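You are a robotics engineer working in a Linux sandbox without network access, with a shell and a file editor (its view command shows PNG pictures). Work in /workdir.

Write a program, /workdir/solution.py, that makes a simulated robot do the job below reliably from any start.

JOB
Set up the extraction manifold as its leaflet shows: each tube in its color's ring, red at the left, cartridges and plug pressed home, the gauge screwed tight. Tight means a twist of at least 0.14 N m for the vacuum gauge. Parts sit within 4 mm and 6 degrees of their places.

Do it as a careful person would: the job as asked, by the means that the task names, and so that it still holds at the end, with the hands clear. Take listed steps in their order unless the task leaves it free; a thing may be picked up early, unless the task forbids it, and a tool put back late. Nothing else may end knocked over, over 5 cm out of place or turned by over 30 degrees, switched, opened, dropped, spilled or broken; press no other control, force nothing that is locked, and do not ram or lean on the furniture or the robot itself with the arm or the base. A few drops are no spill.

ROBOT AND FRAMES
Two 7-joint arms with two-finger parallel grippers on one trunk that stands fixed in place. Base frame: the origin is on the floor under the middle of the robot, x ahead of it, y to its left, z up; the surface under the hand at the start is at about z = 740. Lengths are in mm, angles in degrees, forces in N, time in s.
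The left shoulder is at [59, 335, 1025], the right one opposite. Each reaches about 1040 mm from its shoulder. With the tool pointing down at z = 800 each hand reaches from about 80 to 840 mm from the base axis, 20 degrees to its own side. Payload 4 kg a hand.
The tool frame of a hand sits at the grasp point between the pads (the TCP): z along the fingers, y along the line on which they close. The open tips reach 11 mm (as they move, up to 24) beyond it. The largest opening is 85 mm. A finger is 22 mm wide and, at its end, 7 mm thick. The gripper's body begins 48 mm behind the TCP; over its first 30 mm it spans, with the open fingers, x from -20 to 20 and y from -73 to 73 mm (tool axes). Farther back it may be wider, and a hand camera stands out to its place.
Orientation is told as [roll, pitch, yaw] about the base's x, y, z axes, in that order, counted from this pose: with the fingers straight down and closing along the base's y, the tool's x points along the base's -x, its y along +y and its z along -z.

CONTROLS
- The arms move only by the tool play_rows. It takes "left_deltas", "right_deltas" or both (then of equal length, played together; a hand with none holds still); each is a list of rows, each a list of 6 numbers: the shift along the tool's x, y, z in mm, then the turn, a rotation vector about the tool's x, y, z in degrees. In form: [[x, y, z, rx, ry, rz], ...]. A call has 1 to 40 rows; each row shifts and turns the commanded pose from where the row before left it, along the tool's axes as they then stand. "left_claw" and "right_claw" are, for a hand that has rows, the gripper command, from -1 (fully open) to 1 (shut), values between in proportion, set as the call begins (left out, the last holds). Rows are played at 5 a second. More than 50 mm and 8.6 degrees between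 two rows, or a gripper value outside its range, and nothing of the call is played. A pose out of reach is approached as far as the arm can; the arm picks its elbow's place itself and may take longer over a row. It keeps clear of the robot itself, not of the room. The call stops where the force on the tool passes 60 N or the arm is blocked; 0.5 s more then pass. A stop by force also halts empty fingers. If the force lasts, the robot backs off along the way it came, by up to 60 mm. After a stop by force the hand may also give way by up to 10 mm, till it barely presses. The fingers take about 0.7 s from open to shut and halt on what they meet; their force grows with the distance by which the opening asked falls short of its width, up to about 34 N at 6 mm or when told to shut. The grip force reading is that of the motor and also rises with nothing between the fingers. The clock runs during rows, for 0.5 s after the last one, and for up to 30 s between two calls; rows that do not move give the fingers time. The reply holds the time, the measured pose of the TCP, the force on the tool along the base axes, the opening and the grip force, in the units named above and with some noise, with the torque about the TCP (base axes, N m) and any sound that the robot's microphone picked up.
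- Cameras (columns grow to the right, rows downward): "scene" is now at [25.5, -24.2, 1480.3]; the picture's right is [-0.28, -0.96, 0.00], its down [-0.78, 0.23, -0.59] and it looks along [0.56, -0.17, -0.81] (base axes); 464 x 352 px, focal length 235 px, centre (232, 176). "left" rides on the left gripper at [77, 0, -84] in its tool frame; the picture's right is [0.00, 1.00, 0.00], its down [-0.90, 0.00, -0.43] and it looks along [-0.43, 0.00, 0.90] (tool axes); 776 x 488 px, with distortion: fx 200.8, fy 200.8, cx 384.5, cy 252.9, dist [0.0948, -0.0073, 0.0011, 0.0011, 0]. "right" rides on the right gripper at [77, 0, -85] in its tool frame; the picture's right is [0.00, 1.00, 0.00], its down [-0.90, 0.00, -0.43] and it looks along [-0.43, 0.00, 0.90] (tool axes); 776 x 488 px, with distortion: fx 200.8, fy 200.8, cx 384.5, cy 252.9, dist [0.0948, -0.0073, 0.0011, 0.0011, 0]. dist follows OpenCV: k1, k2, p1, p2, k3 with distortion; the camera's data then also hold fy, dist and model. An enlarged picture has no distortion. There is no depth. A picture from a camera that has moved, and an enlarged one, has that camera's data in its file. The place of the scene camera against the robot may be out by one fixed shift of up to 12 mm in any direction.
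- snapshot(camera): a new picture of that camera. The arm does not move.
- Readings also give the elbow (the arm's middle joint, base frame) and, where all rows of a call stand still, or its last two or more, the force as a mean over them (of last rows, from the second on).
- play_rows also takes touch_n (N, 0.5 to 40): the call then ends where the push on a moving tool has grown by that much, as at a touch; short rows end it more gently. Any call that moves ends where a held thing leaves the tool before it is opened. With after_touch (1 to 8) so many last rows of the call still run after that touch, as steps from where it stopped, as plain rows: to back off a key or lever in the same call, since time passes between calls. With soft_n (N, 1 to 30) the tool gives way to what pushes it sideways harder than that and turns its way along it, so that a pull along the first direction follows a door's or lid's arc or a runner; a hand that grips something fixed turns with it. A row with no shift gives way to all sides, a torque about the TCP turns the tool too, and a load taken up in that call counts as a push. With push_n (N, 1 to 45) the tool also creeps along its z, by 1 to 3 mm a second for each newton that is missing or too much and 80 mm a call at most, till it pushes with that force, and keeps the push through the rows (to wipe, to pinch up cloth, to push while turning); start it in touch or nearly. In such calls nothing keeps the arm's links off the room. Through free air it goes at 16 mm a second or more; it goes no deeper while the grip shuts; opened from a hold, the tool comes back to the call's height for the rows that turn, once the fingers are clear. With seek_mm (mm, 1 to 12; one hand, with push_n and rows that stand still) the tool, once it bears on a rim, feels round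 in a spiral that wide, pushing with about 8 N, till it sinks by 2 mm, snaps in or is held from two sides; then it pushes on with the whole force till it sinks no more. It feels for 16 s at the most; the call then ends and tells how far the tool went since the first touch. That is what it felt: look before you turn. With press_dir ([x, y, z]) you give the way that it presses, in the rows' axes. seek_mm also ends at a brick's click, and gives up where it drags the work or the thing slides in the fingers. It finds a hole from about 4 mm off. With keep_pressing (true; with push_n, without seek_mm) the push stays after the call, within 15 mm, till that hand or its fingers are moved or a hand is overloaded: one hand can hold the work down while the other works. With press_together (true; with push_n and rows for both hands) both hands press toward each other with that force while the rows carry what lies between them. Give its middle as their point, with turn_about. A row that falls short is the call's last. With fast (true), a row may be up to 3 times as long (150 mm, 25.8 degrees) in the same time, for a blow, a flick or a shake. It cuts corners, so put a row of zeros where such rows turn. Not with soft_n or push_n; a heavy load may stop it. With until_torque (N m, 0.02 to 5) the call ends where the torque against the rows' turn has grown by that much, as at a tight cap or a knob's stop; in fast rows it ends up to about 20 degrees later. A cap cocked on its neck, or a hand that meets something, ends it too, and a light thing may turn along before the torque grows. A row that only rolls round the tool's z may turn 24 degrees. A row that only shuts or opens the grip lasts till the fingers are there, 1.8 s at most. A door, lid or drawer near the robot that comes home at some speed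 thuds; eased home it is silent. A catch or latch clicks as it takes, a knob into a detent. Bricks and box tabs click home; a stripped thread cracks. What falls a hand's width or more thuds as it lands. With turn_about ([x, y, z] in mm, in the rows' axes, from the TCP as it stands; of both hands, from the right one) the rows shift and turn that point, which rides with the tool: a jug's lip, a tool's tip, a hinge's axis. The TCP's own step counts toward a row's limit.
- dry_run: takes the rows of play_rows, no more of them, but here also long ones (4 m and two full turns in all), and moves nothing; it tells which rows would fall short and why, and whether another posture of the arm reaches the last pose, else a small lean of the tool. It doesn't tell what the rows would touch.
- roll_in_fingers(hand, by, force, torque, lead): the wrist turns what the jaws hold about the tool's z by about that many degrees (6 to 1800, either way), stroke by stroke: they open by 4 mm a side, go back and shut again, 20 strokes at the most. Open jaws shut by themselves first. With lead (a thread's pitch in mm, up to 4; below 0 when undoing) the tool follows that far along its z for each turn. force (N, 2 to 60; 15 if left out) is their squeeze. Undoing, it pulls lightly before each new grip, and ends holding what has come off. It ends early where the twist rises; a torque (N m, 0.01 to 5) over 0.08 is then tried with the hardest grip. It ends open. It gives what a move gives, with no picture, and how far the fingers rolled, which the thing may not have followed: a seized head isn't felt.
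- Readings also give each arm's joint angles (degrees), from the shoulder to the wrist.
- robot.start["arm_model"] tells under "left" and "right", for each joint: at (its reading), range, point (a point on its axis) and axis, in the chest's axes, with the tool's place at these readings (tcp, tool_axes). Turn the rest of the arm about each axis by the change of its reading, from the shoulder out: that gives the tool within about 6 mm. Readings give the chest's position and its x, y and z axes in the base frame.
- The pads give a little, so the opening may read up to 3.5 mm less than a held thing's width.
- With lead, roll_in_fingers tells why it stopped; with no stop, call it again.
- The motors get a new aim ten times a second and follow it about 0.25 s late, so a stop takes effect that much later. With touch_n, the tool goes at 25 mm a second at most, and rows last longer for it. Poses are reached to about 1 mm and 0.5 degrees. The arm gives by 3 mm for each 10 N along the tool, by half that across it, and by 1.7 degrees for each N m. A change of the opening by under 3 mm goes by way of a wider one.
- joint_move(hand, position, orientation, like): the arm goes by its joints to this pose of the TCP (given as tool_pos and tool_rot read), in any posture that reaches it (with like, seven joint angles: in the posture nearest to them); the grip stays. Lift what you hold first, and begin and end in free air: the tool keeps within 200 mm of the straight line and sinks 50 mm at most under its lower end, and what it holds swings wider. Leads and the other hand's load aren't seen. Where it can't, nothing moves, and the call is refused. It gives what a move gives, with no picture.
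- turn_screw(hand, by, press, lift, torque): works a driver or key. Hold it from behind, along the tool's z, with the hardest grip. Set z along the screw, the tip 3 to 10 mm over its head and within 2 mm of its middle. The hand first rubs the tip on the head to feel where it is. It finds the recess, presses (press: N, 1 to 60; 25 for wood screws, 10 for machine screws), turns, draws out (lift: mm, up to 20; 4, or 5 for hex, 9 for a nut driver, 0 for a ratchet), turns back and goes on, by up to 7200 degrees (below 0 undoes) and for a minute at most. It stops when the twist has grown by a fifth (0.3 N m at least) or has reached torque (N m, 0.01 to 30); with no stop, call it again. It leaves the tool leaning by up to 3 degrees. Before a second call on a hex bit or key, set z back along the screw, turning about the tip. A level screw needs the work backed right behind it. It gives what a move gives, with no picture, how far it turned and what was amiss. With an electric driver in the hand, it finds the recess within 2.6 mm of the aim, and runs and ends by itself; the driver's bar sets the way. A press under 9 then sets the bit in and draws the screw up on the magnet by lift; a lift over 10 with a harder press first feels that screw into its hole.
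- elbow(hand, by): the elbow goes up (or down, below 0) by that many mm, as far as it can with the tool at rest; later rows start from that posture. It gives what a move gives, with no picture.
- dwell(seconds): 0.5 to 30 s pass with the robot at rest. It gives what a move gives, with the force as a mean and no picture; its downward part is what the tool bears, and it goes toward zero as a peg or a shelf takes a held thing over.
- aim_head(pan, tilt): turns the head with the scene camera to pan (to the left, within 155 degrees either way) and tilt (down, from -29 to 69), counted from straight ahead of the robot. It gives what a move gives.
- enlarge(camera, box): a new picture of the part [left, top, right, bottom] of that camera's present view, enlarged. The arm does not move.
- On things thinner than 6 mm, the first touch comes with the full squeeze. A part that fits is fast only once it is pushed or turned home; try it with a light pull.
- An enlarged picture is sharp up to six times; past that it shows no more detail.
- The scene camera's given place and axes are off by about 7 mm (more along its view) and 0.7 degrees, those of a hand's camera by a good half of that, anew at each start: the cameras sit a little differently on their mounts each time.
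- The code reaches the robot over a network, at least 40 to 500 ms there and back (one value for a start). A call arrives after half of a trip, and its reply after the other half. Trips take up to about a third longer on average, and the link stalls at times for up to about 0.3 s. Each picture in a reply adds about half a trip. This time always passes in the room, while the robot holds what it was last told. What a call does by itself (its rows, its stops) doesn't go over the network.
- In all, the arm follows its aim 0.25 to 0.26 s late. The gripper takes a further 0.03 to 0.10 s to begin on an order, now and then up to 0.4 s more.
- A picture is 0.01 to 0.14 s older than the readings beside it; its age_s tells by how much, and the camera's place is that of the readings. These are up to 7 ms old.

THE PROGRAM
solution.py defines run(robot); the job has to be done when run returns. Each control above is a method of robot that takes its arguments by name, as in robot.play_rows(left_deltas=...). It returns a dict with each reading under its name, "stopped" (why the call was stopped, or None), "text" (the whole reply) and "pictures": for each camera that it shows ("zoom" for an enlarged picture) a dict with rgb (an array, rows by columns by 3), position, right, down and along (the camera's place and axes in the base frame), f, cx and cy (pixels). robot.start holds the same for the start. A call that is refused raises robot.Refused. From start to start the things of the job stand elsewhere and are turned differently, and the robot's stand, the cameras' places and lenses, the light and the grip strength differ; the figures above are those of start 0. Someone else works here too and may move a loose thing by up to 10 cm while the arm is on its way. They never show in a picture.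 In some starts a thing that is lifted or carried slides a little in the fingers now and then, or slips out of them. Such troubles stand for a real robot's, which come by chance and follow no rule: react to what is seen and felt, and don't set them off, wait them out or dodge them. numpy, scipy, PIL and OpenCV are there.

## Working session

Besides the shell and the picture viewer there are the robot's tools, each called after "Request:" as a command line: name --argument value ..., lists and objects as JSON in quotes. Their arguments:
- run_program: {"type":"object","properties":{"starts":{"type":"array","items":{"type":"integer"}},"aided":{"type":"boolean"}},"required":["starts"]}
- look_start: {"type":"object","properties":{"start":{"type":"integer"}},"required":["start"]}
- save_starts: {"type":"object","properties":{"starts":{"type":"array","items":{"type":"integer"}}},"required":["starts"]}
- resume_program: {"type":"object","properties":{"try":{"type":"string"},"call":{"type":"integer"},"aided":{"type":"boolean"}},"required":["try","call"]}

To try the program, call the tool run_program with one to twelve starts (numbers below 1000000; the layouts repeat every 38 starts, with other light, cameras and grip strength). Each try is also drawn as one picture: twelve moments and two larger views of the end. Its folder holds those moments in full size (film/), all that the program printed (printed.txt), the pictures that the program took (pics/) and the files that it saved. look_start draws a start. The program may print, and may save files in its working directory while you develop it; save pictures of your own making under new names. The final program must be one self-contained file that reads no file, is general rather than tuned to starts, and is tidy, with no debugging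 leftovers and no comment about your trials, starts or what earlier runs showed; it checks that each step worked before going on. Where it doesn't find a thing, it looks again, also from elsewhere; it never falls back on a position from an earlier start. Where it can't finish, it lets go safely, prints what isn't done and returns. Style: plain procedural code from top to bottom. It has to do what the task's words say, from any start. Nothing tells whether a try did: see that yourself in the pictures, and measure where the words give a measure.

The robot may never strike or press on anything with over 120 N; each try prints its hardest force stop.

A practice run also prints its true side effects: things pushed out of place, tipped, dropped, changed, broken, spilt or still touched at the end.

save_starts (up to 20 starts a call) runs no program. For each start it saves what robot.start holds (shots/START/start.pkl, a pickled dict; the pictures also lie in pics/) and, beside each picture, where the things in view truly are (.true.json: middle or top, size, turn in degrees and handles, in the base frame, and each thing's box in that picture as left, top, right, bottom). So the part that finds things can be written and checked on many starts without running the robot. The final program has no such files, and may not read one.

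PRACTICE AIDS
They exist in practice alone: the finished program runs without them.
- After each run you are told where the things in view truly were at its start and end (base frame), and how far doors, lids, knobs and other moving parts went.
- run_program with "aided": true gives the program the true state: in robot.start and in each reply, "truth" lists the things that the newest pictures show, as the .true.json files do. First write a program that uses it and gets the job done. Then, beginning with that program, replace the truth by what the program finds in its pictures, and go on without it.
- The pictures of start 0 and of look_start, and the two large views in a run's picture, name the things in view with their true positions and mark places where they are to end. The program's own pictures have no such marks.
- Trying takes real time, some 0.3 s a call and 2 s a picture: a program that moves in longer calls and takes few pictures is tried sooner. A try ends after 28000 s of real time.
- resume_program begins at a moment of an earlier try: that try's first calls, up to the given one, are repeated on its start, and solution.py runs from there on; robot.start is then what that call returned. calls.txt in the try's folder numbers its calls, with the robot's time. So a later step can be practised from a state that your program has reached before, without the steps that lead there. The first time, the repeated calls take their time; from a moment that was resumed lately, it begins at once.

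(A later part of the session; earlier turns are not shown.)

```bash
cd /workdir; cat src/30_vision.py
```

```text
# ---------------------------------------------------------------- seeing

FLAT = np.array([50, 50, 0.05, 0.02, 0.02, 20])     # the freedom of a thing that stays at its height and tilt
LOOSE = np.array([50, 50, 50, 30, 30, 30])


def shade_maps(rgb):
    """One map for each shade, white-balanced on the greys, scaled so that a clear edge is a step of about 1."""
    image = cv2.GaussianBlur(rgb.astype(np.float32), (0, 0), 0.8) + 10
    for spread in (0.3, 0.12):
        tints = (image / image.mean(2, keepdims=True))[::4, ::4]
        greys = tints[np.ptp(tints, axis=2) < spread]
        if len(greys) > 100:
            image /= np.median(greys, axis=0)
    light = image.mean(2)
    chroma = (image - light[..., None]) / (light[..., None] + 25)
    maps = []
    for rgb in HUES.values():
        hue = unit(np.array(rgb) - np.mean(rgb))
        maps.append(np.maximum(chroma @ hue - 1.5 * np.abs(chroma @ np.cross(hue, unit(np.ones(3)))), 0) / 0.15)
    glass = cv2.GaussianBlur(chroma[..., 1] - chroma[..., 0], (0, 0), 1.0) / 0.04
    light = np.log(light) / 0.2
    busy = cv2.GaussianBlur(np.tanh(20 * np.hypot(*np.gradient(light))), (0, 0), 0.8)
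    return np.array([*maps, light, -light, glass, busy], np.float32)


def new_view(hand, picture):
    camera = shift(*picture["position"])
    camera[:3, :3] = Rotation.from_matrix(np.array([picture[k] for k in ("right", "down", "along")]).T).as_matrix()
    return {"hand": hand, "camera": camera, "f": picture["f"], "centre": np.array([picture["cx"], picture["cy"]]) - 0.5,
            "maps": shade_maps(picture["rgb"]), "hidden": np.zeros(picture["rgb"].shape[:2], np.uint8), "spots": {}}


def camera_of(view):
    return view["camera"] @ state["mount"][view["hand"]]


def project(view, points):
    """Pixels of points, their depth, and whether they are in the picture."""
    local = (points - spot(camera_of(view))) @ camera_of(view)[:3, :3]
    depth = np.maximum(local[..., 2], 1)
    pixels = local[..., :2] / depth[..., None] * view["f"] + view["centre"]
    inside = (depth > 30) & (pixels > 3).all(-1) & (pixels < np.array(view["maps"].shape[:0:-1]) - 4).all(-1)
    return pixels, depth, inside


def covered(view, bodies):
    """The view without what lies behind these convex bodies, each given by its points."""
    hidden = view["hidden"].copy()
    for points in bodies:
        cv2.fillConvexPoly(hidden, cv2.convexHull(project(view, points)[0].clip(-5000, 5000).astype(np.int32)), 1)
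    return view | {"hidden": cv2.dilate(hidden, np.ones((7, 7), np.uint8))}


def trace(outline, pose, view):
    """An outline as a view would show it: points, pixels, pixel normals, pixels per mm, and two masks."""
    x, y, z, radius, angle, spun, upright = outline.T[:7]
    eye = spot(inverse(pose) @ camera_of(view))[..., None, :]
    angle = angle + spun * np.arctan2(eye[..., 1] - y, eye[..., 0] - x)
    radial = np.stack([np.cos(angle), np.sin(angle), 0 * angle], -1)
    local = outline[:, :3] + radius[:, None] * radial
    out, face, back = (outline[:, k, None] * radial + outline[:, k + 1, None] * UP for k in (7, 9, 11))
    sight = unit(eye - local)
    across = np.cross(np.where(upright[:, None] > 0, UP, np.cross(UP, radial)), sight)
    facing = (dot(face, sight) > outline[:, 13]) & (dot(back, sight) <= 0) & (norm(across) > 0.3)
    across = across * np.sign(dot(across, out))[..., None] @ np.swapaxes(pose[..., :3, :3], -1, -2)
    points = carry(pose, local)
    pixels, depth, inside = project(view, points)
    column, row = np.moveaxis((pixels * inside[..., None]).astype(int), -1, 0)
    shown = facing & inside & (view["hidden"][row, column] == 0)
    return points, pixels, unit(across @ camera_of(view)[:3, :2]), view["f"] / depth, facing, shown


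def rough_match(outline, poses, view, reach=2.5):
    """For each pose, the share of the outline that lies within `reach` of a fitting edge, and the share in view."""
    _, pixels, normals, scale, facing, shown = trace(outline, poses, view)
    ends = np.rint(pixels + np.multiply.outer([-reach, reach], normals * scale[..., None])).astype(int)
    height, width = view["maps"].shape[1:]
    rows, columns = ends[..., 1].clip(0, height - 1), ends[..., 0].clip(0, width - 1)
    inner, outer = view["maps"][outline[:, 14].astype(int), rows, columns]
    count = np.maximum(facing.sum(-1), 1)
    return (np.clip(inner - outer, -0.5, 1) * shown).sum(-1) / count, shown.sum(-1) / count


def find_edges(outline, pose, view, reach):
    """The edges of the picture that lie within `reach` mm of an outline."""
    points, pixels, normals, scale, facing, shown = trace(outline, pose, view)
    pixels, normals, shade = pixels[shown], normals[shown], outline[shown, 14]
    span = np.maximum(reach * scale[shown], 2.5)
    offsets = span[:, None] * np.linspace(-1, 1, 21)

    def level(gap):
        at = pixels[:, None] + (offsets + gap)[..., None] * normals[:, None]
        return map_coordinates(view["maps"], [shade[:, None] + 0 * offsets, at[..., 1], at[..., 0]],
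                               order=1, mode="nearest")

    gap = np.clip(0.5 * scale[shown], 1.2, 2.5)[:, None]
    fall = level(-gap) - level(gap)
    crests = fall[:, 1:-1] * (fall[:, 1:-1] >= np.maximum(fall[:, :-2], fall[:, 2:]))
    best = (np.sqrt(np.maximum(crests, 0)) * np.exp(-0.7 * np.linspace(-0.9, 0.9, 19) ** 2)).argmax(1) + 1
    before, peak, after = (fall[np.arange(len(best)), best + k] for k in (-1, 0, 1))
    fine = np.clip(0.5 * (before - after) / np.minimum(before - 2 * peak + after, -1e-6), -1, 1)
    offset = (best + fine - 10) / 10 * span
    weight = np.clip(peak / 0.6, 0, 1) * (peak >= np.maximum(before, after))
    return {"local": carry(inverse(pose), points[shown]), "pixels": pixels + offset[:, None] * normals,
            "normals": normals, "weight": weight, "share": shown.sum() / max(facing.sum(), 1),
            "hits": weight * np.exp(-(offset / np.maximum(scale[shown], 1.0) / 1.2) ** 2)}


def match(kind, pose, views):
    """How well the views bear out this pose (about 1 for a clear sight), and in how many views' worth the thing is."""
    edges = [find_edges(KINDS[kind]["outline"], pose, view, 2.0) for view in views]
    hits = sum(e["share"] * e["hits"].mean() for e in edges if e["share"])
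    seen = sum(e["share"] for e in edges)
    return hits / max(seen, 0.3) / KINDS[kind]["clear"], seen


def edge_equations(edges, pose, pivot, view, reach):
    """Weighted pixel errors of the edges, and how they change as the thing moves about `pivot` or the camera moves."""
    camera = camera_of(view)
    points = carry(pose, edges["local"])
    pixels, depth, _ = project(view, points)
    error = dot(edges["pixels"] - pixels, edges["normals"])
    slant = -dot(edges["normals"], pixels - view["centre"]) / view["f"]
    pull = np.c_[edges["normals"], slant] * (view["f"] / depth)[:, None] @ camera[:3, :3].T
    noise = np.maximum(0.25 * view["f"] / depth, 0.5)
    weight = edges["weight"] / noise / np.sqrt(1 + (error / (0.8 * reach * noise)) ** 2) ** 1.5
    by_thing, by_camera = (np.c_[pull @ axes[:3, :3], np.radians(np.cross(points - spot(axes), pull)) @ axes[:3, :3]]
                           for axes in (pivot, camera))
    return error * weight, by_thing * weight[:, None], -by_camera * weight[:, None]


def fit(kind, pose, views, freedom, reaches=(4, 2.5, 1.5, 1), pivot=None):
    """Moves a pose onto the views' edges. `freedom` is the doubt in mm and degrees along and about a pivot's axes."""
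    pivot = shift(*middle(kind, pose)) if pivot is None else pivot
    rest, step = inverse(pivot) @ pose, np.zeros(6)
    stiffness = np.diag(1 / np.square(freedom))
    for reach in reaches:
        found = [(find_edges(KINDS[kind]["outline"], pose, view, reach), view) for view in views]
        for _ in range(3):
            parts = [edge_equations(e, pose, pivot @ shift(*step[:3]), view, reach) for e, view in found]
            errors, slopes = (np.concatenate([part[k] for part in parts]) for k in (0, 1))
            step += np.linalg.solve(slopes.T @ slopes + stiffness, slopes.T @ errors - stiffness @ step)
            pose = pivot @ nudge(step) @ rest
    return pose


def end_for_end(kind, pose, views):
    """The pose of a round part, or, if it lies and the views prefer that, the one turned about its mark."""
    if not 45 < tilt_of(pose) < 135:
        return pose
    mark = shift(z=KINDS[kind]["marks"][0][2])
    turned = fit(kind, pose @ mark @ turn("y", 180) @ inverse(mark), views, np.array([2, 2, 2, 5, 5, 5]))
    return turned if match(kind, turned, views)[0] > match(kind, pose, views)[0] + 0.03 else pose


def spot_map(view, shade, size):
    """How much each pixel looks like the middle of a patch of this shade and size."""
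    if (shade, size) not in view["spots"]:
        sigma = size * view["f"] / (spot(view["camera"])[2] - TABLE - 20)
        image = cv2.resize(view["maps"][SHADES.index(shade)], None, fx=0.5, fy=0.5, interpolation=cv2.INTER_AREA)
        view["spots"][shade, size] = (cv2.GaussianBlur(image, (0, 0), sigma / 2)
                                      - cv2.GaussianBlur(image, (0, 0), sigma * 1.2))
    return view["spots"][shade, size]


def spot_rays(view, shade, size, most):
    """The rays to the strongest patches on the bench, each scaled to fall by 1."""
    image = spot_map(view, shade, size)
    rows, columns = np.nonzero((image >= cv2.dilate(image, np.ones((7, 7)))) & (image > 0.05))
    pixels = np.c_[columns, rows][np.argsort(-image[rows, columns])] * 2 + 0.5
    rays = np.c_[(pixels - view["centre"]) / view["f"], np.ones(len(pixels))] @ camera_of(view)[:3, :3].T
    rays = rays[rays[:, 2] < -0.2]
    rays = rays / -rays[:, 2:]
    eye = spot(camera_of(view))
    return rays[on_bench(eye + rays * (eye[2] - TABLE - 40))][:most]


def on_bench(points):
    ahead = carry(inverse(things["leaflet"]), points)
    before_leaflet = (ahead[..., 2] > 2) | (ahead[..., 1] > 210)
    return (points[..., 0] > 220) & (np.abs(points[..., 1] + 80) < 620) & before_leaflet


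def distinct(poses, scores, most, apart):
    """Numbers of the best poses, no two of which put the origin and the tips of their axes within `apart`."""
    tips = carry(poses, np.vstack([np.zeros(3), 50 * np.eye(3)]))
    picked, scores = [], scores.copy()
    while len(picked) < most and len(scores) and scores.max() > 0:
        picked.append(scores.argmax())
        scores[norm(tips - tips[picked[-1]]).max(1) < apart] = 0
    return picked


def search_flat(kind, view, freedom):
    """The best pose in one view for a thing that stands on the table, and how well it matches."""
    outline, eye = KINDS[kind]["outline"], spot(camera_of(view))
    poses = []
    for shade, size, anchor in KINDS[kind]["marks"]:
        points = eye + spot_rays(view, shade, size, 7) * (eye[2] - TABLE - anchor[2])
        poses.append(shift(*points.T)[:, None] @ turn("z", np.arange(0, 360, 3)) @ shift(*-np.array(anchor)))
    poses = np.concatenate(poses).reshape(-1, 4, 4)
    poses = poses[np.argsort(-rough_match(outline[::5], poses, view, 3.5)[0])[:300]]
    fits = [fit(kind, pose, [view], freedom, (6, 4, 2.5, 1.5))
            for pose in poses[distinct(poses, rough_match(outline, poses, view, 3.0)[0], 4, 8)]]
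    scores = [np.prod(match(kind, pose, [view])) for pose in fits]
    return (fits[np.argmax(scores)], max(scores)) if fits else (None, 0)


def search_large(kind, views, freedom=FLAT):
    """The pose on the table that most views agree on, and those views, each with the pose that it shows."""
    found = [(*search_flat(kind, view, freedom), view) for view in views]
    found = [item for item in found if item[1] > 0.3]
    if not found:
        return None, []
    support = [own + sum(score for other, score, _ in found if norm(spot(other) - spot(pose)) < 25)
               for pose, own, _ in found]
    best, agreeing = found[np.argmax(support)][0], []
    for pose, _, view in found:
        pose = pose @ turn("z", 180 * (kind == "lid" and pose[:3, 0] @ best[:3, 0] < 0))
        if norm(spot(pose) - spot(best)) < 25 and pose[:3, 0] @ best[:3, 0] > 0.99:
            agreeing.append((view, pose))
    return shift(*spot(best)[:2], TABLE) @ turn("z", yaw_of(best)), agreeing


def resting_guesses(kind, view):
    """The likeliest poses on the table for each patch that may belong to a round part: (score, pose, ray)."""
    tilt, heading = np.concatenate([grid([tilt], np.arange(0, 360, step)) for tilt, step in (
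        (0, 360), (14, 60), (32, 24), (52, 15), (70, 12), (88, 8), (105, 15), (180, 360))], 1)
    attitudes = turn("z", heading) @ turn("y", tilt)
    axes, eye = attitudes[:, :3, 2], spot(camera_of(view))
    guesses = []
    for shade, size, height, radius, most in KINDS[kind]["marks"]:
        for ray in spot_rays(view, shade, size, most):
            marks = axes * height + radius * unit(axes * (axes @ ray)[:, None] - ray)
            falls = eye[2] - TABLE + lowest_point(kind, attitudes) - marks[:, 2]
            poses = shift(*(eye + falls[:, None] * ray - marks).T) @ attitudes
            scores = rough_match(KINDS[kind]["outline"][::2], poses, view, 2.5)[0]
            guesses += [(scores[k], poses[k], ray) for k in distinct(poses, scores, 3, 30)]
    return guesses


def search_round(kind, views):
    """Poses of a round part in any attitude that the views agree on, the best first."""
    guesses = sorted((guess for view in views for guess in resting_guesses(kind, view)), key=lambda g: -g[0])[:90]
    if not guesses:
        return []
    lifts = np.arange(0, 50, 3.5)
    poses = np.array([shift(*np.outer(-ray, lifts)) @ pose for _, pose, ray in guesses])
    hits, seen = np.sum([rough_match(KINDS[kind]["outline"], poses, view, 3.0) for view in views], axis=0)
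    poses, scores = poses.reshape(-1, 4, 4), (hits / (seen + 0.7) - lifts / 1000).ravel()
    fits = []
    for pose in poses[distinct(poses, scores, 24, 14)]:
        near = [view for view in views if project(view, middle(kind, pose))[2]]
        pose = end_for_end(kind, fit(kind, pose, near, LOOSE, (4, 2.5, 1.5)), near) if near else pose
        score, seen = match(kind, pose, near)
        if lowest_point(kind, pose) > TABLE - 3 and seen > 1.2 and on_bench(middle(kind, pose)):
            fits.append((score * seen / (seen + 0.3) - 0.1 * (tilt_of(pose) > 120) + 0.1 * in_socket(pose), pose))
    log("search", kind, [(round(float(score), 2), middle(kind, pose).round().tolist()) for score, pose in sorted(fits, key=lambda item: -item[0])[:6]])  # dev
    fits = [(score - 0.3 * sum(norm(spot(pose) - spot(other)) < 10 for other in state["missed"]), pose)
            for score, pose in fits if score > 0.55]
    return [pose for _, pose in sorted(fits, key=lambda item: -item[0])]


def in_socket(pose):
    foot = carry(inverse(things.get("holder", np.eye(4))), [spot(pose)])[0]
    return tilt_of(pose) < 10 and norm(foot - np.c_[WIDE_SOCKETS, np.full(8, 5)]).min() < 5


def search_leaflet(views):
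    """The leaflet leans back behind the work: first its foot, then its sides."""
    x, yaw = grid(np.arange(650, 950, 2.5), np.arange(-10, 10.1, 0.7))
    poses = shift(x, -150, TABLE + 4.5) @ turn("z", yaw) @ turn("y", -60)
    scores = sum(rough_match(frame("light", 0, 0, 260, 0, "first", 12), poses, view)[0] for view in views)
    if scores.max() > 1:
        poses = poses[scores.argmax()] @ shift(y=np.arange(-250, 300, 2))
        scores = sum(rough_match(frame("light", 0, 200, 210, 0, "long", 10), poses, view)[0] for view in views)
        things["leaflet"] = poses[scores.argmax() if scores.max() > 0.7 else -1]


def calibrate(views):
    """Finds the large things in every view, fits their places and the cameras' mounts together, and says if it could."""
    poses, sightings = {}, []
    for kind in LARGE:
        best, agreeing = search_large(kind, views, FLAT + [0, 0, 8, 0.5, 0.5, 0])
        for view, pose in agreeing:
            poses[kind] = best
            sightings.append((kind, view, find_edges(KINDS[kind]["outline"], pose, view, 1.5)))
    names = [*HANDS, *poses]
    stiffness = np.diag(1 / np.r_[np.tile([6, 6, 6, 0.6, 0.6, 0.6], 2), np.tile(FLAT, len(poses))] ** 2)
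    for reach in (30, 10, 3, 1.5, 1.5, 1, 1):
        if reach < 3:
            sightings = [(kind, view, find_edges(KINDS[kind]["outline"], poses[kind], view, reach))
                         for kind, view, _ in sightings]
        normal, gain = stiffness.copy(), np.zeros(len(stiffness))
        gain[:12] = -stiffness[:12, :12] @ np.concatenate([step_between(np.eye(4), state["mount"][h]) for h in HANDS])
        for kind, view, edges in sightings:
            errors, by_thing, by_camera = edge_equations(edges, poses[kind], poses[kind], view, reach)
            slopes = np.zeros((len(errors), len(names), 6))
            slopes[:, names.index(kind)], slopes[:, names.index(view["hand"])] = by_thing, by_camera
            slopes = slopes.reshape(len(errors), len(gain))
            normal += slopes.T @ slopes
            gain += slopes.T @ errors
        for name, step in zip(names, np.linalg.solve(normal, gain).reshape(-1, 6)):
            if name in HANDS:
                state["mount"][name] = state["mount"][name] @ nudge(step)
            else:
                poses[name] = poses[name] @ shift(*step[:2]) @ turn("z", step[5])
    things.update(poses)
    return len(poses) > 1


def relocate(name, pose):
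    """Notes a thing's new pose; what has been put into it goes along."""
    change = pose @ inverse(things.get(name, pose))
    things[name] = pose
    for other in state["placed"]:
        if KINDS[kind_of(other)]["base"] == name:
            relocate(other, change @ things[other])


def settled(kind, pose):
    """A round part's pose with its y axis level; one that stands on a flat end stands straight."""
    axis = pose[:3, 2]
    if kind != "cartridge" and abs(axis[2]) > np.cos(np.radians(6)):
        axis = UP * np.sign(axis[2])
    return along(middle(kind, pose), axis) @ shift(*-middle(kind, np.eye(4)))


def unplace(name):
    """Notes that a thing, and so all that was put into it, is no longer in its seat."""
    if is_placed(name):
        state["placed"].remove(name)
        for other in [other for other in state["placed"] if KINDS[kind_of(other)]["base"] == name]:
            unplace(other)


def without_riders(name, pose, views):
    """The views without what the things in their seats would hide of a large thing at this pose."""
    riders = [other for other in state["placed"] if other not in (name, "rack") and not under_lid(other)]
    change = pose @ inverse(things.get(name, pose))
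    bodies = [carry(change @ things[other], hull) for other in riders for hull in hulls(kind_of(other))]
    return [covered(view, bodies) for view in views] if name in LARGE else views


def find_again(name, views):
    """The pose of a thing near where it was, or of a large one anywhere on the table; None if no view shows it."""
    def fitted(guess, freedom):
        bare = without_riders(name, guess, views)
        pose = fit(kind_of(name), guess, bare, freedom)
        pose = end_for_end(kind_of(name), pose, views) if name in ROUND else pose
        return pose, *match(kind_of(name), pose, bare)

    freedoms = [LOOSE] if name in ROUND else [FLAT] if name in ("tank", "holder") else [FLAT, LOOSE]
    fits = [fitted(things[name], freedom) for freedom in freedoms if name in things]
    if name in LARGE and all(score < 0.8 for _, score, _ in fits):
        elsewhere = search_large(kind_of(name), views)[0]
        fits += [] if elsewhere is None else [fitted(elsewhere, FLAT)]
    log("refresh", name, np.round([item[1:] for item in fits], 2).tolist())  # dev
    least = (0.45, 0.5) if name in LARGE or is_placed(name) else (0.65, 1.2)
    clear = [(score - 0.08 * (tilt_of(pose) > 0.2), pose) for pose, score, seen in fits
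             if score > least[0] and seen > least[1]]
    if clear:
        return max(clear, key=lambda item: item[0])[1]
    unrefuted = any(seen < 0.4 or score > 0.65 for _, score, seen in fits[:1])
    return things[name] if state["held"] and name in things and unrefuted else None


def refresh(views):
    """Brings every thing, and whether it is in its seat, up to date. Returns the things that no view shows."""
    wanted = [name for name in LARGE + ROUND if name != state["held"] and not under_lid(name)]
    for name in wanted:
        pose = find_again(name, views)
        if pose is not None: log("   ", spot(pose), "tilt %.1f" % tilt_of(pose), spot(pose) - spot(things.get(name, pose)), is_placed(name), seat_under(name, pose) is not None)  # dev
        if pose is None or seat_under(name, pose) is None:
            unplace(name)
        if pose is None:
            things.pop(name, None)
        elif name in LARGE or not is_placed(name):
            relocate(name, pose if name in LARGE else settled(kind_of(name), pose))
            note_if_seated(name)
    for kind, names in itertools.groupby([name for name in wanted if name in ROUND and name not in things], kind_of):
        names = list(names)
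        for pose in search_round(kind, views):
            room = clearance(pose, np.r_[middle(kind, np.eye(4)), 0][None])
            if names and room > (1 if kind == "plug" else 3) and clearance(pose, spine(kind), LARGE) > -6:
                things[names[0]] = settled(kind, pose)
                note_if_seated(names.pop(0))
    return [name for name in wanted if name not in things]


def note_if_seated(name):
    if not is_placed(name) and seat_under(name, things[name]) is not None:
        state["placed"].append(name)


def track(name, views):
    """Fits a thing anew to close views and returns how far it has moved. One that is gone must be searched for."""
    kind, views = kind_of(name), without_riders(name, things[name], views)
    pose = fit(kind, things[name], views, np.array([4, 4, 0.1, 0.05, 0.05, 4]))
    score, seen = max(match(kind, pose, [view]) for view in views)
    moved = norm(middle(kind, pose) - middle(kind, things[name]))
    log("track", name, np.round([match(kind, pose, [view]) for view in views], 2).tolist(), middle(kind, pose) - middle(kind, things[name]), views[-1]["number"])  # dev
    for view in views: note_fit(view, name, pose)  # dev
    if score > 0.62:
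        relocate(name, pose)
        return moved
    if name in state["doubted"] and (seen < 0.3 or score > 0.4):
        return 0
    state["doubted"].add(name)
    raise lost(f"the {name} is not where it was")


def lost(reason):
    state["stale"] = True
    return Setback(reason)


def track_held(views, tool):
    """Measures how the held thing sits in the fingers and returns how far its ends have slid; None if not seen."""
    kind = "held " + kind_of(state["held"])
    outline, before, pads = KINDS[kind]["outline"], tool @ state["grip"], tool @ shift(z=15)
    x, z, pitch = grid(np.arange(-14, 15, 2), np.arange(-18, 22, 3), np.arange(-36, 37, 3))
    poses = pads @ shift(x, 0, z) @ turn("y", pitch) @ inverse(pads) @ before
    scores = sum(rough_match(outline[::2], poses, view, 1.5)[0] for view in views) - (abs(x) + abs(z)) / 400
    guesses = [np.argmax(scores - 9 * (abs(pitch - near) > 5)) for near in range(-36, 37, 9)]
    fits = [fit(kind, pose, views, np.array([2, 0.5, 2, 1, 3, 1]), (2.5, 1.5, 1, 1), pads)
            for pose in (before, *poses[guesses])]
    ends = np.vstack(hulls(kind))
    slides = np.array([norm(carry(pose, ends) - carry(before, ends)).max() for pose in fits])
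    evidence = np.array([sum(weight * (find_edges(outline, pose, view, 2.0)["hits"] - 0.2).sum()
                             for view, weight in zip(views, (0.5, 1))) for pose in fits])
    oddness = np.array([norm(step_between(before, pose)) for pose in fits])
    best = np.argmax(evidence - np.minimum(oddness / 1.5, 6) - slides / 15)
    log("held", kind, np.round([match(kind, fits[best], [view]) for view in views], 2).tolist(), evidence.round().astype(int), best, step_between(pads, fits[best] @ inverse(before) @ pads), views[-1]["number"])  # dev
    for view in views: note_fit(view, state["held"], fits[best])  # dev
    if max(match(kind, fits[best], [view])[0] for view in views) < 0.4:
        return None
    state["grip"] = inverse(tool) @ fits[best]
    return slides[best]
```

```bash
cd /workdir; cat src/40_arm.py src/50_plan.py
```

```text
# ---------------------------------------------------------------- the arms

JOINT_SIGNS = {"left": np.array([-1, 1, 1, 1, 1, 1, 1]), "right": np.array([1, 1, -1, 1, -1, 1, -1])}


def reading(hand, what):
    return np.array(state["reply"][f"{hand}_{what}"], float)


def tool_pose(hand):
    pose = shift(*reading(hand, "tool_pos"))
    pose[:3, :3] = Rotation.from_euler("xyz", reading(hand, "tool_rot"), degrees=True).as_matrix()
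    return pose @ FINGERS_DOWN


def chain(hand, joints):
    """The tool's pose for joint readings."""
    arm = state["arm"][hand]
    q = np.moveaxis(np.asarray(joints, float) * JOINT_SIGNS[hand], -1, 0)
    elbow = shift(*arm["shoulder"]) @ turn("z", q[0]) @ turn("y", q[1]) @ turn("z", q[2]) @ shift(z=arm["upper"])
    wrist = elbow @ turn("y", q[3]) @ turn("z", q[4]) @ shift(z=arm["fore"])
    return wrist @ turn("y", q[5]) @ turn("z", q[6] + arm["roll"]) @ shift(z=arm["hand"])


def learn_arms(start):
    state["arm"] = {}
    for hand in HANDS:
        model = start["arm_model"][hand]
        points = np.array(model["point"]) @ np.array(start["chest axes"]) + start["chest position"]
        arm = state["arm"][hand] = {
            "shoulder": points[1], "upper": norm(points[3] - points[1]), "fore": norm(points[5] - points[3]),
            "hand": norm(np.array(model["tcp"]) - model["point"][5]), "range": np.array(model["range"]), "roll": 0.0}
        arm["roll"] = yaw_of(inverse(chain(hand, reading(hand, "joint angles"))) @ tool_pose(hand))


def postures(hand, tools):
    """Joint readings for tool poses, for several places of the elbow, with a cost for each."""
    arm = state["arm"][hand]
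    side = 1 if hand == "left" else -1
    swing = np.array([-30, -15, 0, 15, 30, 45, 60])
    reach = spot(tools, z=-arm["hand"]) - arm["shoulder"]
    span, ahead = norm(reach), unit(reach)
    a, b = arm["upper"], arm["fore"]
    foot = np.clip((a * a - b * b + span * span) / (2 * span), -a, a)
    top = unit(UP - ahead * ahead[:, 2:])
    out = (np.cos(np.radians(swing))[:, None] * top[:, None]
           + side * np.sin(np.radians(swing))[:, None] * np.cross(top, ahead)[:, None])
    upper = ahead[:, None] * foot[:, None, None] + out * np.sqrt(a * a - foot * foot)[:, None, None]
    axes = along(np.zeros(3), unit(upper))
    fore = np.einsum("nkji,nkj->nki", axes[..., :3, :3], unit(reach[:, None] - upper))
    axes = axes @ along(np.zeros(3), fore)
    rest = np.swapaxes(axes, -1, -2)[..., :3, :3] @ (tools @ turn("z", -arm["roll"]))[:, None, :3, :3]
    q = np.degrees(np.stack([
        np.arctan2(upper[..., 1], upper[..., 0]), np.arccos(np.clip(upper[..., 2] / a, -1, 1)),
        np.arctan2(fore[..., 1], fore[..., 0]), np.arccos(np.clip(fore[..., 2], -1, 1)),
        np.arctan2(rest[..., 1, 2], rest[..., 0, 2]), np.arccos(np.clip(rest[..., 2, 2], -1, 1)),
        np.arctan2(rest[..., 2, 1], -rest[..., 2, 0])], -1)) * JOINT_SIGNS[hand]
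    room = np.minimum(q - arm["range"][:, 0], arm["range"][:, 1] - q)
    room[..., 3] = np.minimum(q[..., 3] - 12, room[..., 3])
    room[..., 5] = np.minimum(q[..., 5] - 18, room[..., 5])
    room[..., [4, 6]] -= 6
    cost = (np.clip(1 - room / 25, 0, None) ** 2).sum(-1) * 3 + ((swing - 10) / 40) ** 2
    cost += (q[..., 0] / 90) ** 4 + (q[..., 2] / 110) ** 4
    elbow, wrist = (arm["shoulder"] + upper)[..., :2], (arm["shoulder"] + reach)[:, None, :2]
    off_trunk = np.minimum(np.minimum(norm(elbow), norm(elbow + wrist) / 2) - 210, norm(wrist) - 260)
    cost += 2 * np.exp(-off_trunk.clip(0) / 30)
    return q, np.where((room.min(-1) > 6) & (upper[..., 2] > 60) & (off_trunk > 0), cost, np.inf)


def solve_arm(hand, stations):
    """The best posture for each run of tool poses (runs, stations, 4, 4): joints at each station, and cost."""
    runs, count = stations.shape[:2]
    q, cost = postures(hand, stations.reshape(-1, 4, 4))
    q, cost = q.reshape(runs, count, -1, 7), cost.reshape(runs, count, -1).max(1)
    if count > 1:
        cost[np.abs(np.diff(q, axis=1)).max((1, 3)) > 50] = np.inf
    best = cost.argmin(1)
    return q[np.arange(runs), :, best], cost[np.arange(runs), best]



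# ---------------------------------------------------------------- choosing grips and paths

GAP = 4.0       # how much wider than a thing the fingers open at the least
BACK = 65.0     # how far behind a grip the hand stops to look
FINGER = np.array(      # balls: x, out from the pad's face, back from the tip, radius
    [(x, 3.5, back, 3.5) for x in (-7.5, 0, 7.5) for back in (3.5, 12, 22, 33)]
    + [(x, out, 0.8, 0.8) for x in (-10.2, 10.2) for out in (0.8, 6.2)]
    + [(x, 8.5, back, 5) for x in (-2.5, 2.5) for back in (11, 22, 34)]
    + [(x, 6.5, back, 6.5) for x in (-13, 13) for back in (47, 59)] + [(0, 15, 50, 11), (0, 24, 66, 16)])
PALM = np.array(        # balls: x, y, z, radius
    [(0, y, -68, 22) for y in (-48, -24, 0, 24, 48)] + [(-36, y, -92, 30) for y in (-14, 14)]
    + [(88, 0, -95, 32), (52, 0, -108, 26), (0, 0, -112, 45), (0, 0, -160, 48), (0, 0, -215, 55), (0, 0, -300, 65)])


def finger_reach(width):
    return np.interp(width, [30, 40, 85], [24, 22.7, 11])


def hand_balls(width):
    """Balls (x, y, z, radius) that fill the hand at an opening, in the tool's frame."""
    width = np.asarray(width, float)[..., None]
    x, out, back, radius = FINGER.T
    fingers = [np.stack(np.broadcast_arrays(x, side * (width / 2 + out), finger_reach(width) - back, radius), -1)
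               for side in (-1, 1)]
    return np.concatenate([*fingers, np.broadcast_to(PALM, width.shape[:-1] + PALM.shape)], -2)


def height_over_table(poses, balls):
    return (dot(poses[..., None, 2, :3], balls[..., :3]) - balls[..., 3]).min(-1) + poses[..., 2, 3] - TABLE


def round_grips(kind, low, high, radius, thorough):
    """Grips on one section of a round part; the longer the line that the pads bear on, the better."""
    heights = np.arange(high - 1.25 + 8 * thorough, low - 8 * thorough, -4 if high - low > 20 else -2)
    height, depth, pitch = grid(heights, (-2, 0.5, 3, 5.5, 8, 12), np.arange(-140, 141, 10))
    tips = shift(z=height) @ turn("y", pitch) @ FINGERS_DOWN @ shift(z=depth)
    line = carry(inverse(tips), np.outer(np.arange(low + 0.25, high, 0.5), UP))
    bite = 0.5 * ((np.abs(line[..., 0]) < 9) & (line[..., 2] < -2) & (line[..., 2] > -35)).sum(-1)
    tools = tips @ shift(z=-finger_reach(2 * radius))
    solids = KINDS[kind]["solids"] + np.outer(KINDS[kind]["solids"][:, 6] > radius, [0, 0, -2, 2, 0, 0, 2])
    free = bite >= min(high - low, 4)
    balls = hand_balls(2 * radius + 1)
    for back in (0, 10):
        free &= (gap_to(solids, carry(tools @ shift(z=-back), balls[:, :3])) > balls[:, 3]).all(-1)
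    unseen = np.exp(-((pitch - 36) / 20) ** 2) * KINDS[kind]["length"] / 60
    cost = 8 / (np.minimum(bite, 16) + 1) + 0.7 * (np.minimum(np.abs(pitch), 90) / 50) ** 2 + unseen
    cost = np.where(free, cost + 0.02 * (high - tips[:, 2, 3]), np.inf)
    if not thorough:
        least = np.tile(cost.reshape(len(heights), -1).min(0), len(heights))
        free &= (cost == least) & (np.abs(pitch) <= 60)
    return tools[free], np.full(free.sum(), 2.0 * radius), pitch[free], cost[free]


@functools.cache
def grips(kind, thorough):
    """Ways to hold a thing: the tool's poses in its frame, the widths between the pads, the pitches and the costs.

    Thoroughness 0 gives the usual ones, 1 all, and 2 those off its middle, where a finger wedges it out of a corner.
    """
    if thorough == 2:
        tools, widths, pitches, costs = (np.concatenate([column] * 2) for column in grips(kind, 1))
        return tools @ shift(y=np.repeat([-2, 2], len(tools) // 2)), widths, pitches, costs + 3
    if kind == "rack":      # by one post, with the camera over the rings
        end, x, pitch = grid((0, 180), (77, 80, 83), np.arange(-24, 25, 8))
        tools = turn("z", end) @ shift(x, 0, 70) @ turn("y", pitch) @ FINGERS_DOWN @ shift(z=-12)
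        return tools, np.full(len(x), 24.0), pitch, (pitch / 16) ** 2 + np.abs(x - 81) / 6
    if kind == "lid":       # by the middle of the port bar
        pitch = np.arange(-32, 33, 8)
        tools = shift(z=29.5 + 11 * np.abs(np.sin(np.radians(pitch)))) @ turn("y", pitch) @ FINGERS_DOWN @ shift(z=-24)
        return tools, np.full(len(pitch), 26.0), pitch, (pitch / 16) ** 2
    sections = [round_grips(kind, *hold, thorough) for hold in KINDS[kind]["holds"]]
    if kind == "plug" and thorough:     # from end to end
        tools = shift(z=14.5) @ turn("x", 90) @ FINGERS_DOWN @ shift(x=np.array([-4, 0, 4]), z=-19)
        sections.append((tools, np.full(3, 29.0), np.full(3, 90), np.array([2.5, 2, 2.5])))
    return [np.concatenate(column) for column in zip(*sections)]


def crowding(name, tools, widths, rise):
    """The cost of closeness for a hand that comes along its fingers, shuts on a thing, and rises."""
    floor = height_over_table(tools, hand_balls(widths + 2 * GAP))
    gaps = np.where(floor > 0.8, 25.0, 0.0)
    for back, up, opening in ((0, 0, GAP), (0, 0, 0), (14, 0, GAP), (32, 0, GAP), (BACK, 0, GAP),
                              (0, rise / 5, 0), (0, rise / 2, 0)):
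        left = gaps > 0.6
        poses = shift(z=up) @ tools[left] @ shift(z=-back)
        gaps[left] = np.minimum(gaps[left], clearance(poses, hand_balls(widths[left] + opening), [name]))
    closeness = 4.5 * np.exp(-gaps.clip(0) / 3.5) + np.exp(-gaps.clip(0) / 12) + np.exp(-floor.clip(0) / 2)
    return np.where(gaps > 0.6, closeness, np.inf)


def roomy_opening(name, tool, width):
    """The opening at which the fingers keep clear of both a thing and its neighbours by the most."""
    gaps = np.arange(GAP, 3.1 * GAP)
    poses = np.repeat(tool @ shift(z=np.array([[0], [-14], [-32]])), len(gaps), 1)
    balls = hand_balls(width + gaps)
    room = np.minimum(clearance(poses, balls, [name]), height_over_table(poses, balls) + 3).min(0)
    return width + gaps[np.argmax(np.minimum(room, gaps / 2) + gaps / 10)]


def stances(name, poses, tools, widths, rise, hands=HANDS):
    """For each hand, pose of a thing and grip: the cost, and the joints behind the grip, at it and over it."""
    shape = (len(hands), len(poses), len(tools))
    tools, widths = (poses[:, None] @ tools).reshape(-1, 4, 4), np.tile(widths, len(poses))
    room = crowding(name, tools, widths, rise)
    fits = np.isfinite(room)
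    costs, joints = np.full((len(hands), len(room)), np.inf), np.zeros((len(hands), len(room), 3, 7))
    stations = np.stack([tools[fits] @ shift(z=-BACK), tools[fits], shift(z=rise) @ tools[fits]], 1)
    for k, hand in enumerate(hands if fits.any() else ()):
        joints[k, fits], costs[k, fits] = solve_arm(hand, stations)
    costs += room + state["chance"].random(costs.shape) * min(0.4 * state["attempt"], 1.5)
    return costs.reshape(shape), joints.reshape(*shape, 3, 7)


def plan_pick(name, places, rise, onward=0, good=(4, np.inf, np.inf)):
    """The best hand and grip that take a thing and can also bring it to one of these places (all spins given)."""
    plan = {"cost": np.inf}
    for thorough, enough in enumerate(good[:1] if name in LARGE else good):
        plan = min(plan, best_grip(name, places, rise, onward, thorough), key=cost_of)
        if plan["cost"] < enough:
            break
    return plan


def cost_of(plan):
    return plan["cost"]


def best_grip(name, places, rise, onward, thorough):
    tools, widths, pitches, grip_costs = grips(kind_of(name), thorough)
    poses = spun(kind_of(name), things[name])
    here, joints = stances(name, poses, tools, widths, 45)
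    here += grip_costs + 0.7 * (np.array(HANDS) != state["hand"])[:, None, None]
    families = np.arange(len(tools)) if name in LARGE else 100 * pitches + widths
    tried = [np.where(families == family, costs, np.inf) for costs in here.min(1) for family in np.unique(families)]
    tried = np.unique([costs.argmin() for costs in tried if np.isfinite(costs.min())])
    if not len(tried) or not len(places):
        return {"cost": np.inf}
    there, later = stances(name, places, tools[tried], widths[tried], rise)
    there += np.reshape(onward, (-1, 1))
    side, k = np.unravel_index((here[..., tried].min(1) + there.min(1)).argmin(), (2, len(tried)))
    turning = np.abs(joints[side, :, tried[k], None, 2] - later[side, :, k, 2]).max(-1)
    total = here[side, :, tried[k], None] + there[side, :, k] + 0.003 * turning
    spin = total.min(1).argmin()
    return {"cost": total.min(), "name": name, "hand": HANDS[side], "width": widths[tried[k]],
            "tool": poses[spin] @ tools[tried[k]], "joints": joints[side, spin, tried[k], 0]}


def plan_put(places, rise, onward=0):
    """The number of the best of these places for the held thing, and the joints over it."""
    hand = state["hand"]
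    costs, joints = stances(state["held"], places, inverse(state["grip"])[None], [state["width"]], rise, [hand])
    joints = joints[0, :, 0, 2]
    costs = costs.ravel() + onward + 0.003 * np.abs(joints - reading(hand, "joint angles")).max(-1)
    log("put cost %.1f" % costs.min())  # dev
    return (costs.argmin(), joints[costs.argmin()]) if np.isfinite(costs).any() else (None, None)


def free_patch(name):
    """A place on the table, within both hands' reach, that has room for a thing."""
    patches = shift(*grid(np.arange(400, 661, 20), np.arange(-340, 361, 20)), TABLE)
    size = 125 if name in LARGE else 70
    ring = carry(SPINS[::2], [(radius, 0, 20) for radius in (size / 3, size / 1.5, size)]).reshape(-1, 3)
    room = clearance(patches, np.c_[ring, np.full(len(ring), 15)], [name]).clip(-30, 10)
    whim = state["chance"].random(len(room)) * state["attempt"]
    return patches[np.argmax(room + whim - norm(spot(patches)[:, :2] - (500, 0)) / 40)]


def resting_places(name):
    """Where a thing can wait: a tube in a free socket, anything else on the table."""
    kind = kind_of(name)
    if "tube" in kind and "holder" in things:
        sockets = things["holder"] @ shift(*np.transpose(WIDE_SOCKETS), 5)
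        return sockets[clearance(sockets, np.array([[0, 0, 50, 0]]), [name]) > 12]
    places = free_patch(name) @ SPINS[::3]
    if name in LARGE:
        return places
    lying = places @ turn("y", 87 if kind == "cartridge" else 90) @ shift(*-middle(kind, np.eye(4)))
    return shift(z=TABLE - lowest_point(kind, lying)) @ lying


def makeshift_places(name):
    """Poses as near the table as any grip can bring a round part, and how far it would sink from each."""
    kind, patch = kind_of(name), free_patch(name)
    heading, pitch = grid(range(0, 360, 30), range(-60, 61, 6))
    poses = turn("z", heading) @ turn("y", pitch) @ FINGERS_DOWN @ state["grip"]
    poses = shift(*(spot(patch) - middle(kind, poses)).T) @ poses
    fingers = height_over_table(poses @ inverse(state["grip"]), hand_balls(state["width"] + 2 * GAP))
    poses = shift(z=-np.minimum(lowest_point(kind, poses) - TABLE, fingers - 2)) @ poses
    return poses, spot(poses, z=KINDS[kind]["length"] / 2)[:, 2] - TABLE


def waiting_places(name):
    """Resting places with all their spins, and what it would cost to bring the thing from each to its seat."""
    kind, pose = kind_of(name), things[name]
    rests, onward = resting_places(name), []
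    for things[name] in rests:
        onward.append(min(plan_pick(name, free_seats(name), KINDS[kind]["rise"], good=(np.inf, np.inf))["cost"], 30))
    things[name] = pose
    places = spun(kind, rests)
    return places, np.repeat(onward, len(places) // len(rests))


def hand_and_load(hand):
    balls = hand_balls(reading(hand, "gripper_width"))
    if state["held"] and hand == state["hand"]:
        corners = np.vstack(hulls(kind_of(state["held"])))
        points = np.vstack([corners * scale for scale in ((1, 1, 1), (0.6, 1, 1), (0.2, 1, 1), (1, 1, 0.5))])
        balls = np.vstack([balls, np.c_[carry(state["grip"], points), np.ones(len(points))]])
    return balls


def nearest_posture(hand, poses, joints, extra=0):
    """Of some poses, the one with a good posture near these joints: (pose, joints), or None."""
    q, cost = postures(hand, poses)
    cost = cost + np.abs(q - joints).max(-1) / 15 + np.reshape(extra, (-1, 1))
    k, swing = np.unravel_index(cost.argmin(), cost.shape)
    return (poses[k], q[k, swing]) if np.isfinite(cost.min()) else None


def raised(hand, stop, balls, height, retreat):
    """A stop above this one, nearer the shoulder and more upright if it must be: a list of one, or of none."""
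    pose, joints = stop
    rise = max(height - height_over_table(pose, balls), 0)
    inward = unit((state["arm"][hand]["shoulder"] - spot(pose)) * (1, 1, 0))
    righting = unit(np.cross(pose[:3, 2], -UP)) * min(180 - tilt_of(pose), 50)
    options = grid((0, 0.3, 0.7), (0, 0.4, 1)).T
    poses = [nudge(np.r_[spot(pose) + (pull * rise + retreat) * inward + rise * UP, part * righting])
             @ shift(*-spot(pose)) @ pose for pull, part in options]
    stop = nearest_posture(hand, np.array(poses), joints, options @ (3, 5))
    return [stop] if stop and rise + retreat > 8 else []


def tightest(hand, stops, balls):
    """By how much a route misses the room that it should keep, and the stop to raise there and its number."""
    joints = np.concatenate([np.linspace(a[1], b[1], 24) for a, b in zip(stops, stops[1:])])
    path = chain(hand, joints)
    gaps = np.minimum(clearance(path, balls, most=40.0), height_over_table(path, balls) * 0.3)
    points = carry(path, balls[:, :3])[..., :2]
    wanted = [min(gaps[end], 25) - 4 + norm(points - points[end]).max(-1) / 3 for end in (0, -1)]
    lack = np.minimum(np.minimum(*wanted), 40) - gaps
    k = lack.argmax()
    return max(lack[k], 0), (path[k], joints[k]), k // 24 + 1


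def plan_route(hand, goal):
    """Stops (pose, joints) that lead the hand up, over everything on the bench, and down to a goal; or None."""
    balls, start = hand_and_load(hand), (tool_pose(hand), reading(hand, "joint angles"))
    if np.abs(goal[1] - start[1]).max() < 10 and tightest(hand, [start, goal], balls)[0] == 0:
        return [goal]
    routes = []
    for mending in (0, 1, 3):
        for height, retreat in ((150, 0), (200, 0), (255, 0), (255, 60), (320, 0), (320, 60), (320, 120), (380, 120)):
            ends = [raised(hand, stop, balls, height, retreat) for stop in (start, goal)]
            stops = [start, *ends[0], *ends[1], goal]
            lack, worst, k = tightest(hand, stops, balls)
            for _ in range(mending * (lack > 0)):
                stops[k:k] = raised(hand, worst, balls, height + 40, retreat) if lack else []
                lack, worst, k = tightest(hand, stops, balls)
            routes.append((lack, stops[1:]))
            if lack == 0:
                log("route", len(routes) - 1)  # dev
                return stops[1:]
    lack, stops = min(routes, key=lambda route: route[0])
    log("route LACK %.0f" % lack)  # dev
    return stops if lack < 12 else None


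def plan_peek(hand, over, joints, target, span):
    """A pose near `over` from which the hand's camera sees a point past the held thing, and the joints for it."""
    lens = state["lens"][hand][1]
    side, back = grid((1, -1, 0.5, -0.5, 0), (0, 45, 90))
    ahead = unit((over @ lens)[:3, 2] * (1, 1, 0))
    peeks = shift(*np.outer(-ahead, back)) @ over @ shift(y=side * span)
    room = np.min([clearance(shift(*(part * (spot(over) - spot(peeks))).T) @ peeks, hand_and_load(hand))
                   for part in (0, 0.35, 0.7)], 0)
    seen_at = carry(inverse(peeks @ lens), [target])[:, 0]
    behind_hand = np.maximum(np.arctan2(seen_at[:, 1], seen_at[:, 2]) - 0.15, 0)
    costs = 4 * (1 - abs(side)) + back / 45 + 15 * behind_hand + 30 * np.exp(-room / 6)
    return nearest_posture(hand, peeks, joints, costs) or (over, joints)


def plan_side_view(hand, points, tools):
    """A pose and joints from which a free hand sees two points from beside the other hand's fingers, or None.

    It keeps to its own side, and clear of the other hand at each of these tool poses.
    """
    heading, fall, span, roll, aside = grid(range(0, 360, 15), (20, 32, 44), (280, 400), range(0, 360, 45), (8, 28))
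    eyes = shift(*np.mean(points, 0)) @ turn("z", heading) @ turn("y", 90 + fall) @ shift(z=-span)
    poses = eyes @ turn("z", roll) @ turn("x", -aside) @ inverse(state["lens"][hand][1])
    mine, theirs = np.vstack([PALM, (0, 0, -10, 60)]), np.vstack([PALM, hand_and_load(state["hand"])[::4]])
    apart = np.min([norm(carry(inverse(tool) @ poses, mine[:, :3])[:, :, None] - theirs[:, :3])
                    - mine[:, 3:] - theirs[:, 3] for tool in tools], (0, 2, 3))
    own_side = (spot(poses, z=-310) - spot(tools[0], z=-310))[:, 1] * (1 if hand == "left" else -1)
    free = (apart > 70) & (own_side > 220) & (clearance(poses, mine, most=60.0) > 50)
    free &= height_over_table(poses, mine) > 160
    costs = 10 / np.maximum(np.abs(eyes[:, :3, 2] @ tools[0][:3, 1]), 0.1) + span / 60
    for point, weight in zip(points, (20, 6)):
        sights = along(np.array(point), unit(spot(eyes) - point))
        costs += weight * (clearance(sights, np.array([(0, 0, z, 0) for z in range(30, 200, 12)])) < 8)
    costs += state["chance"].random(len(costs)) * 2 * state["attempt"]
    return nearest_posture(hand, poses, reading(hand, "joint angles"), np.where(free, costs, np.inf))
```

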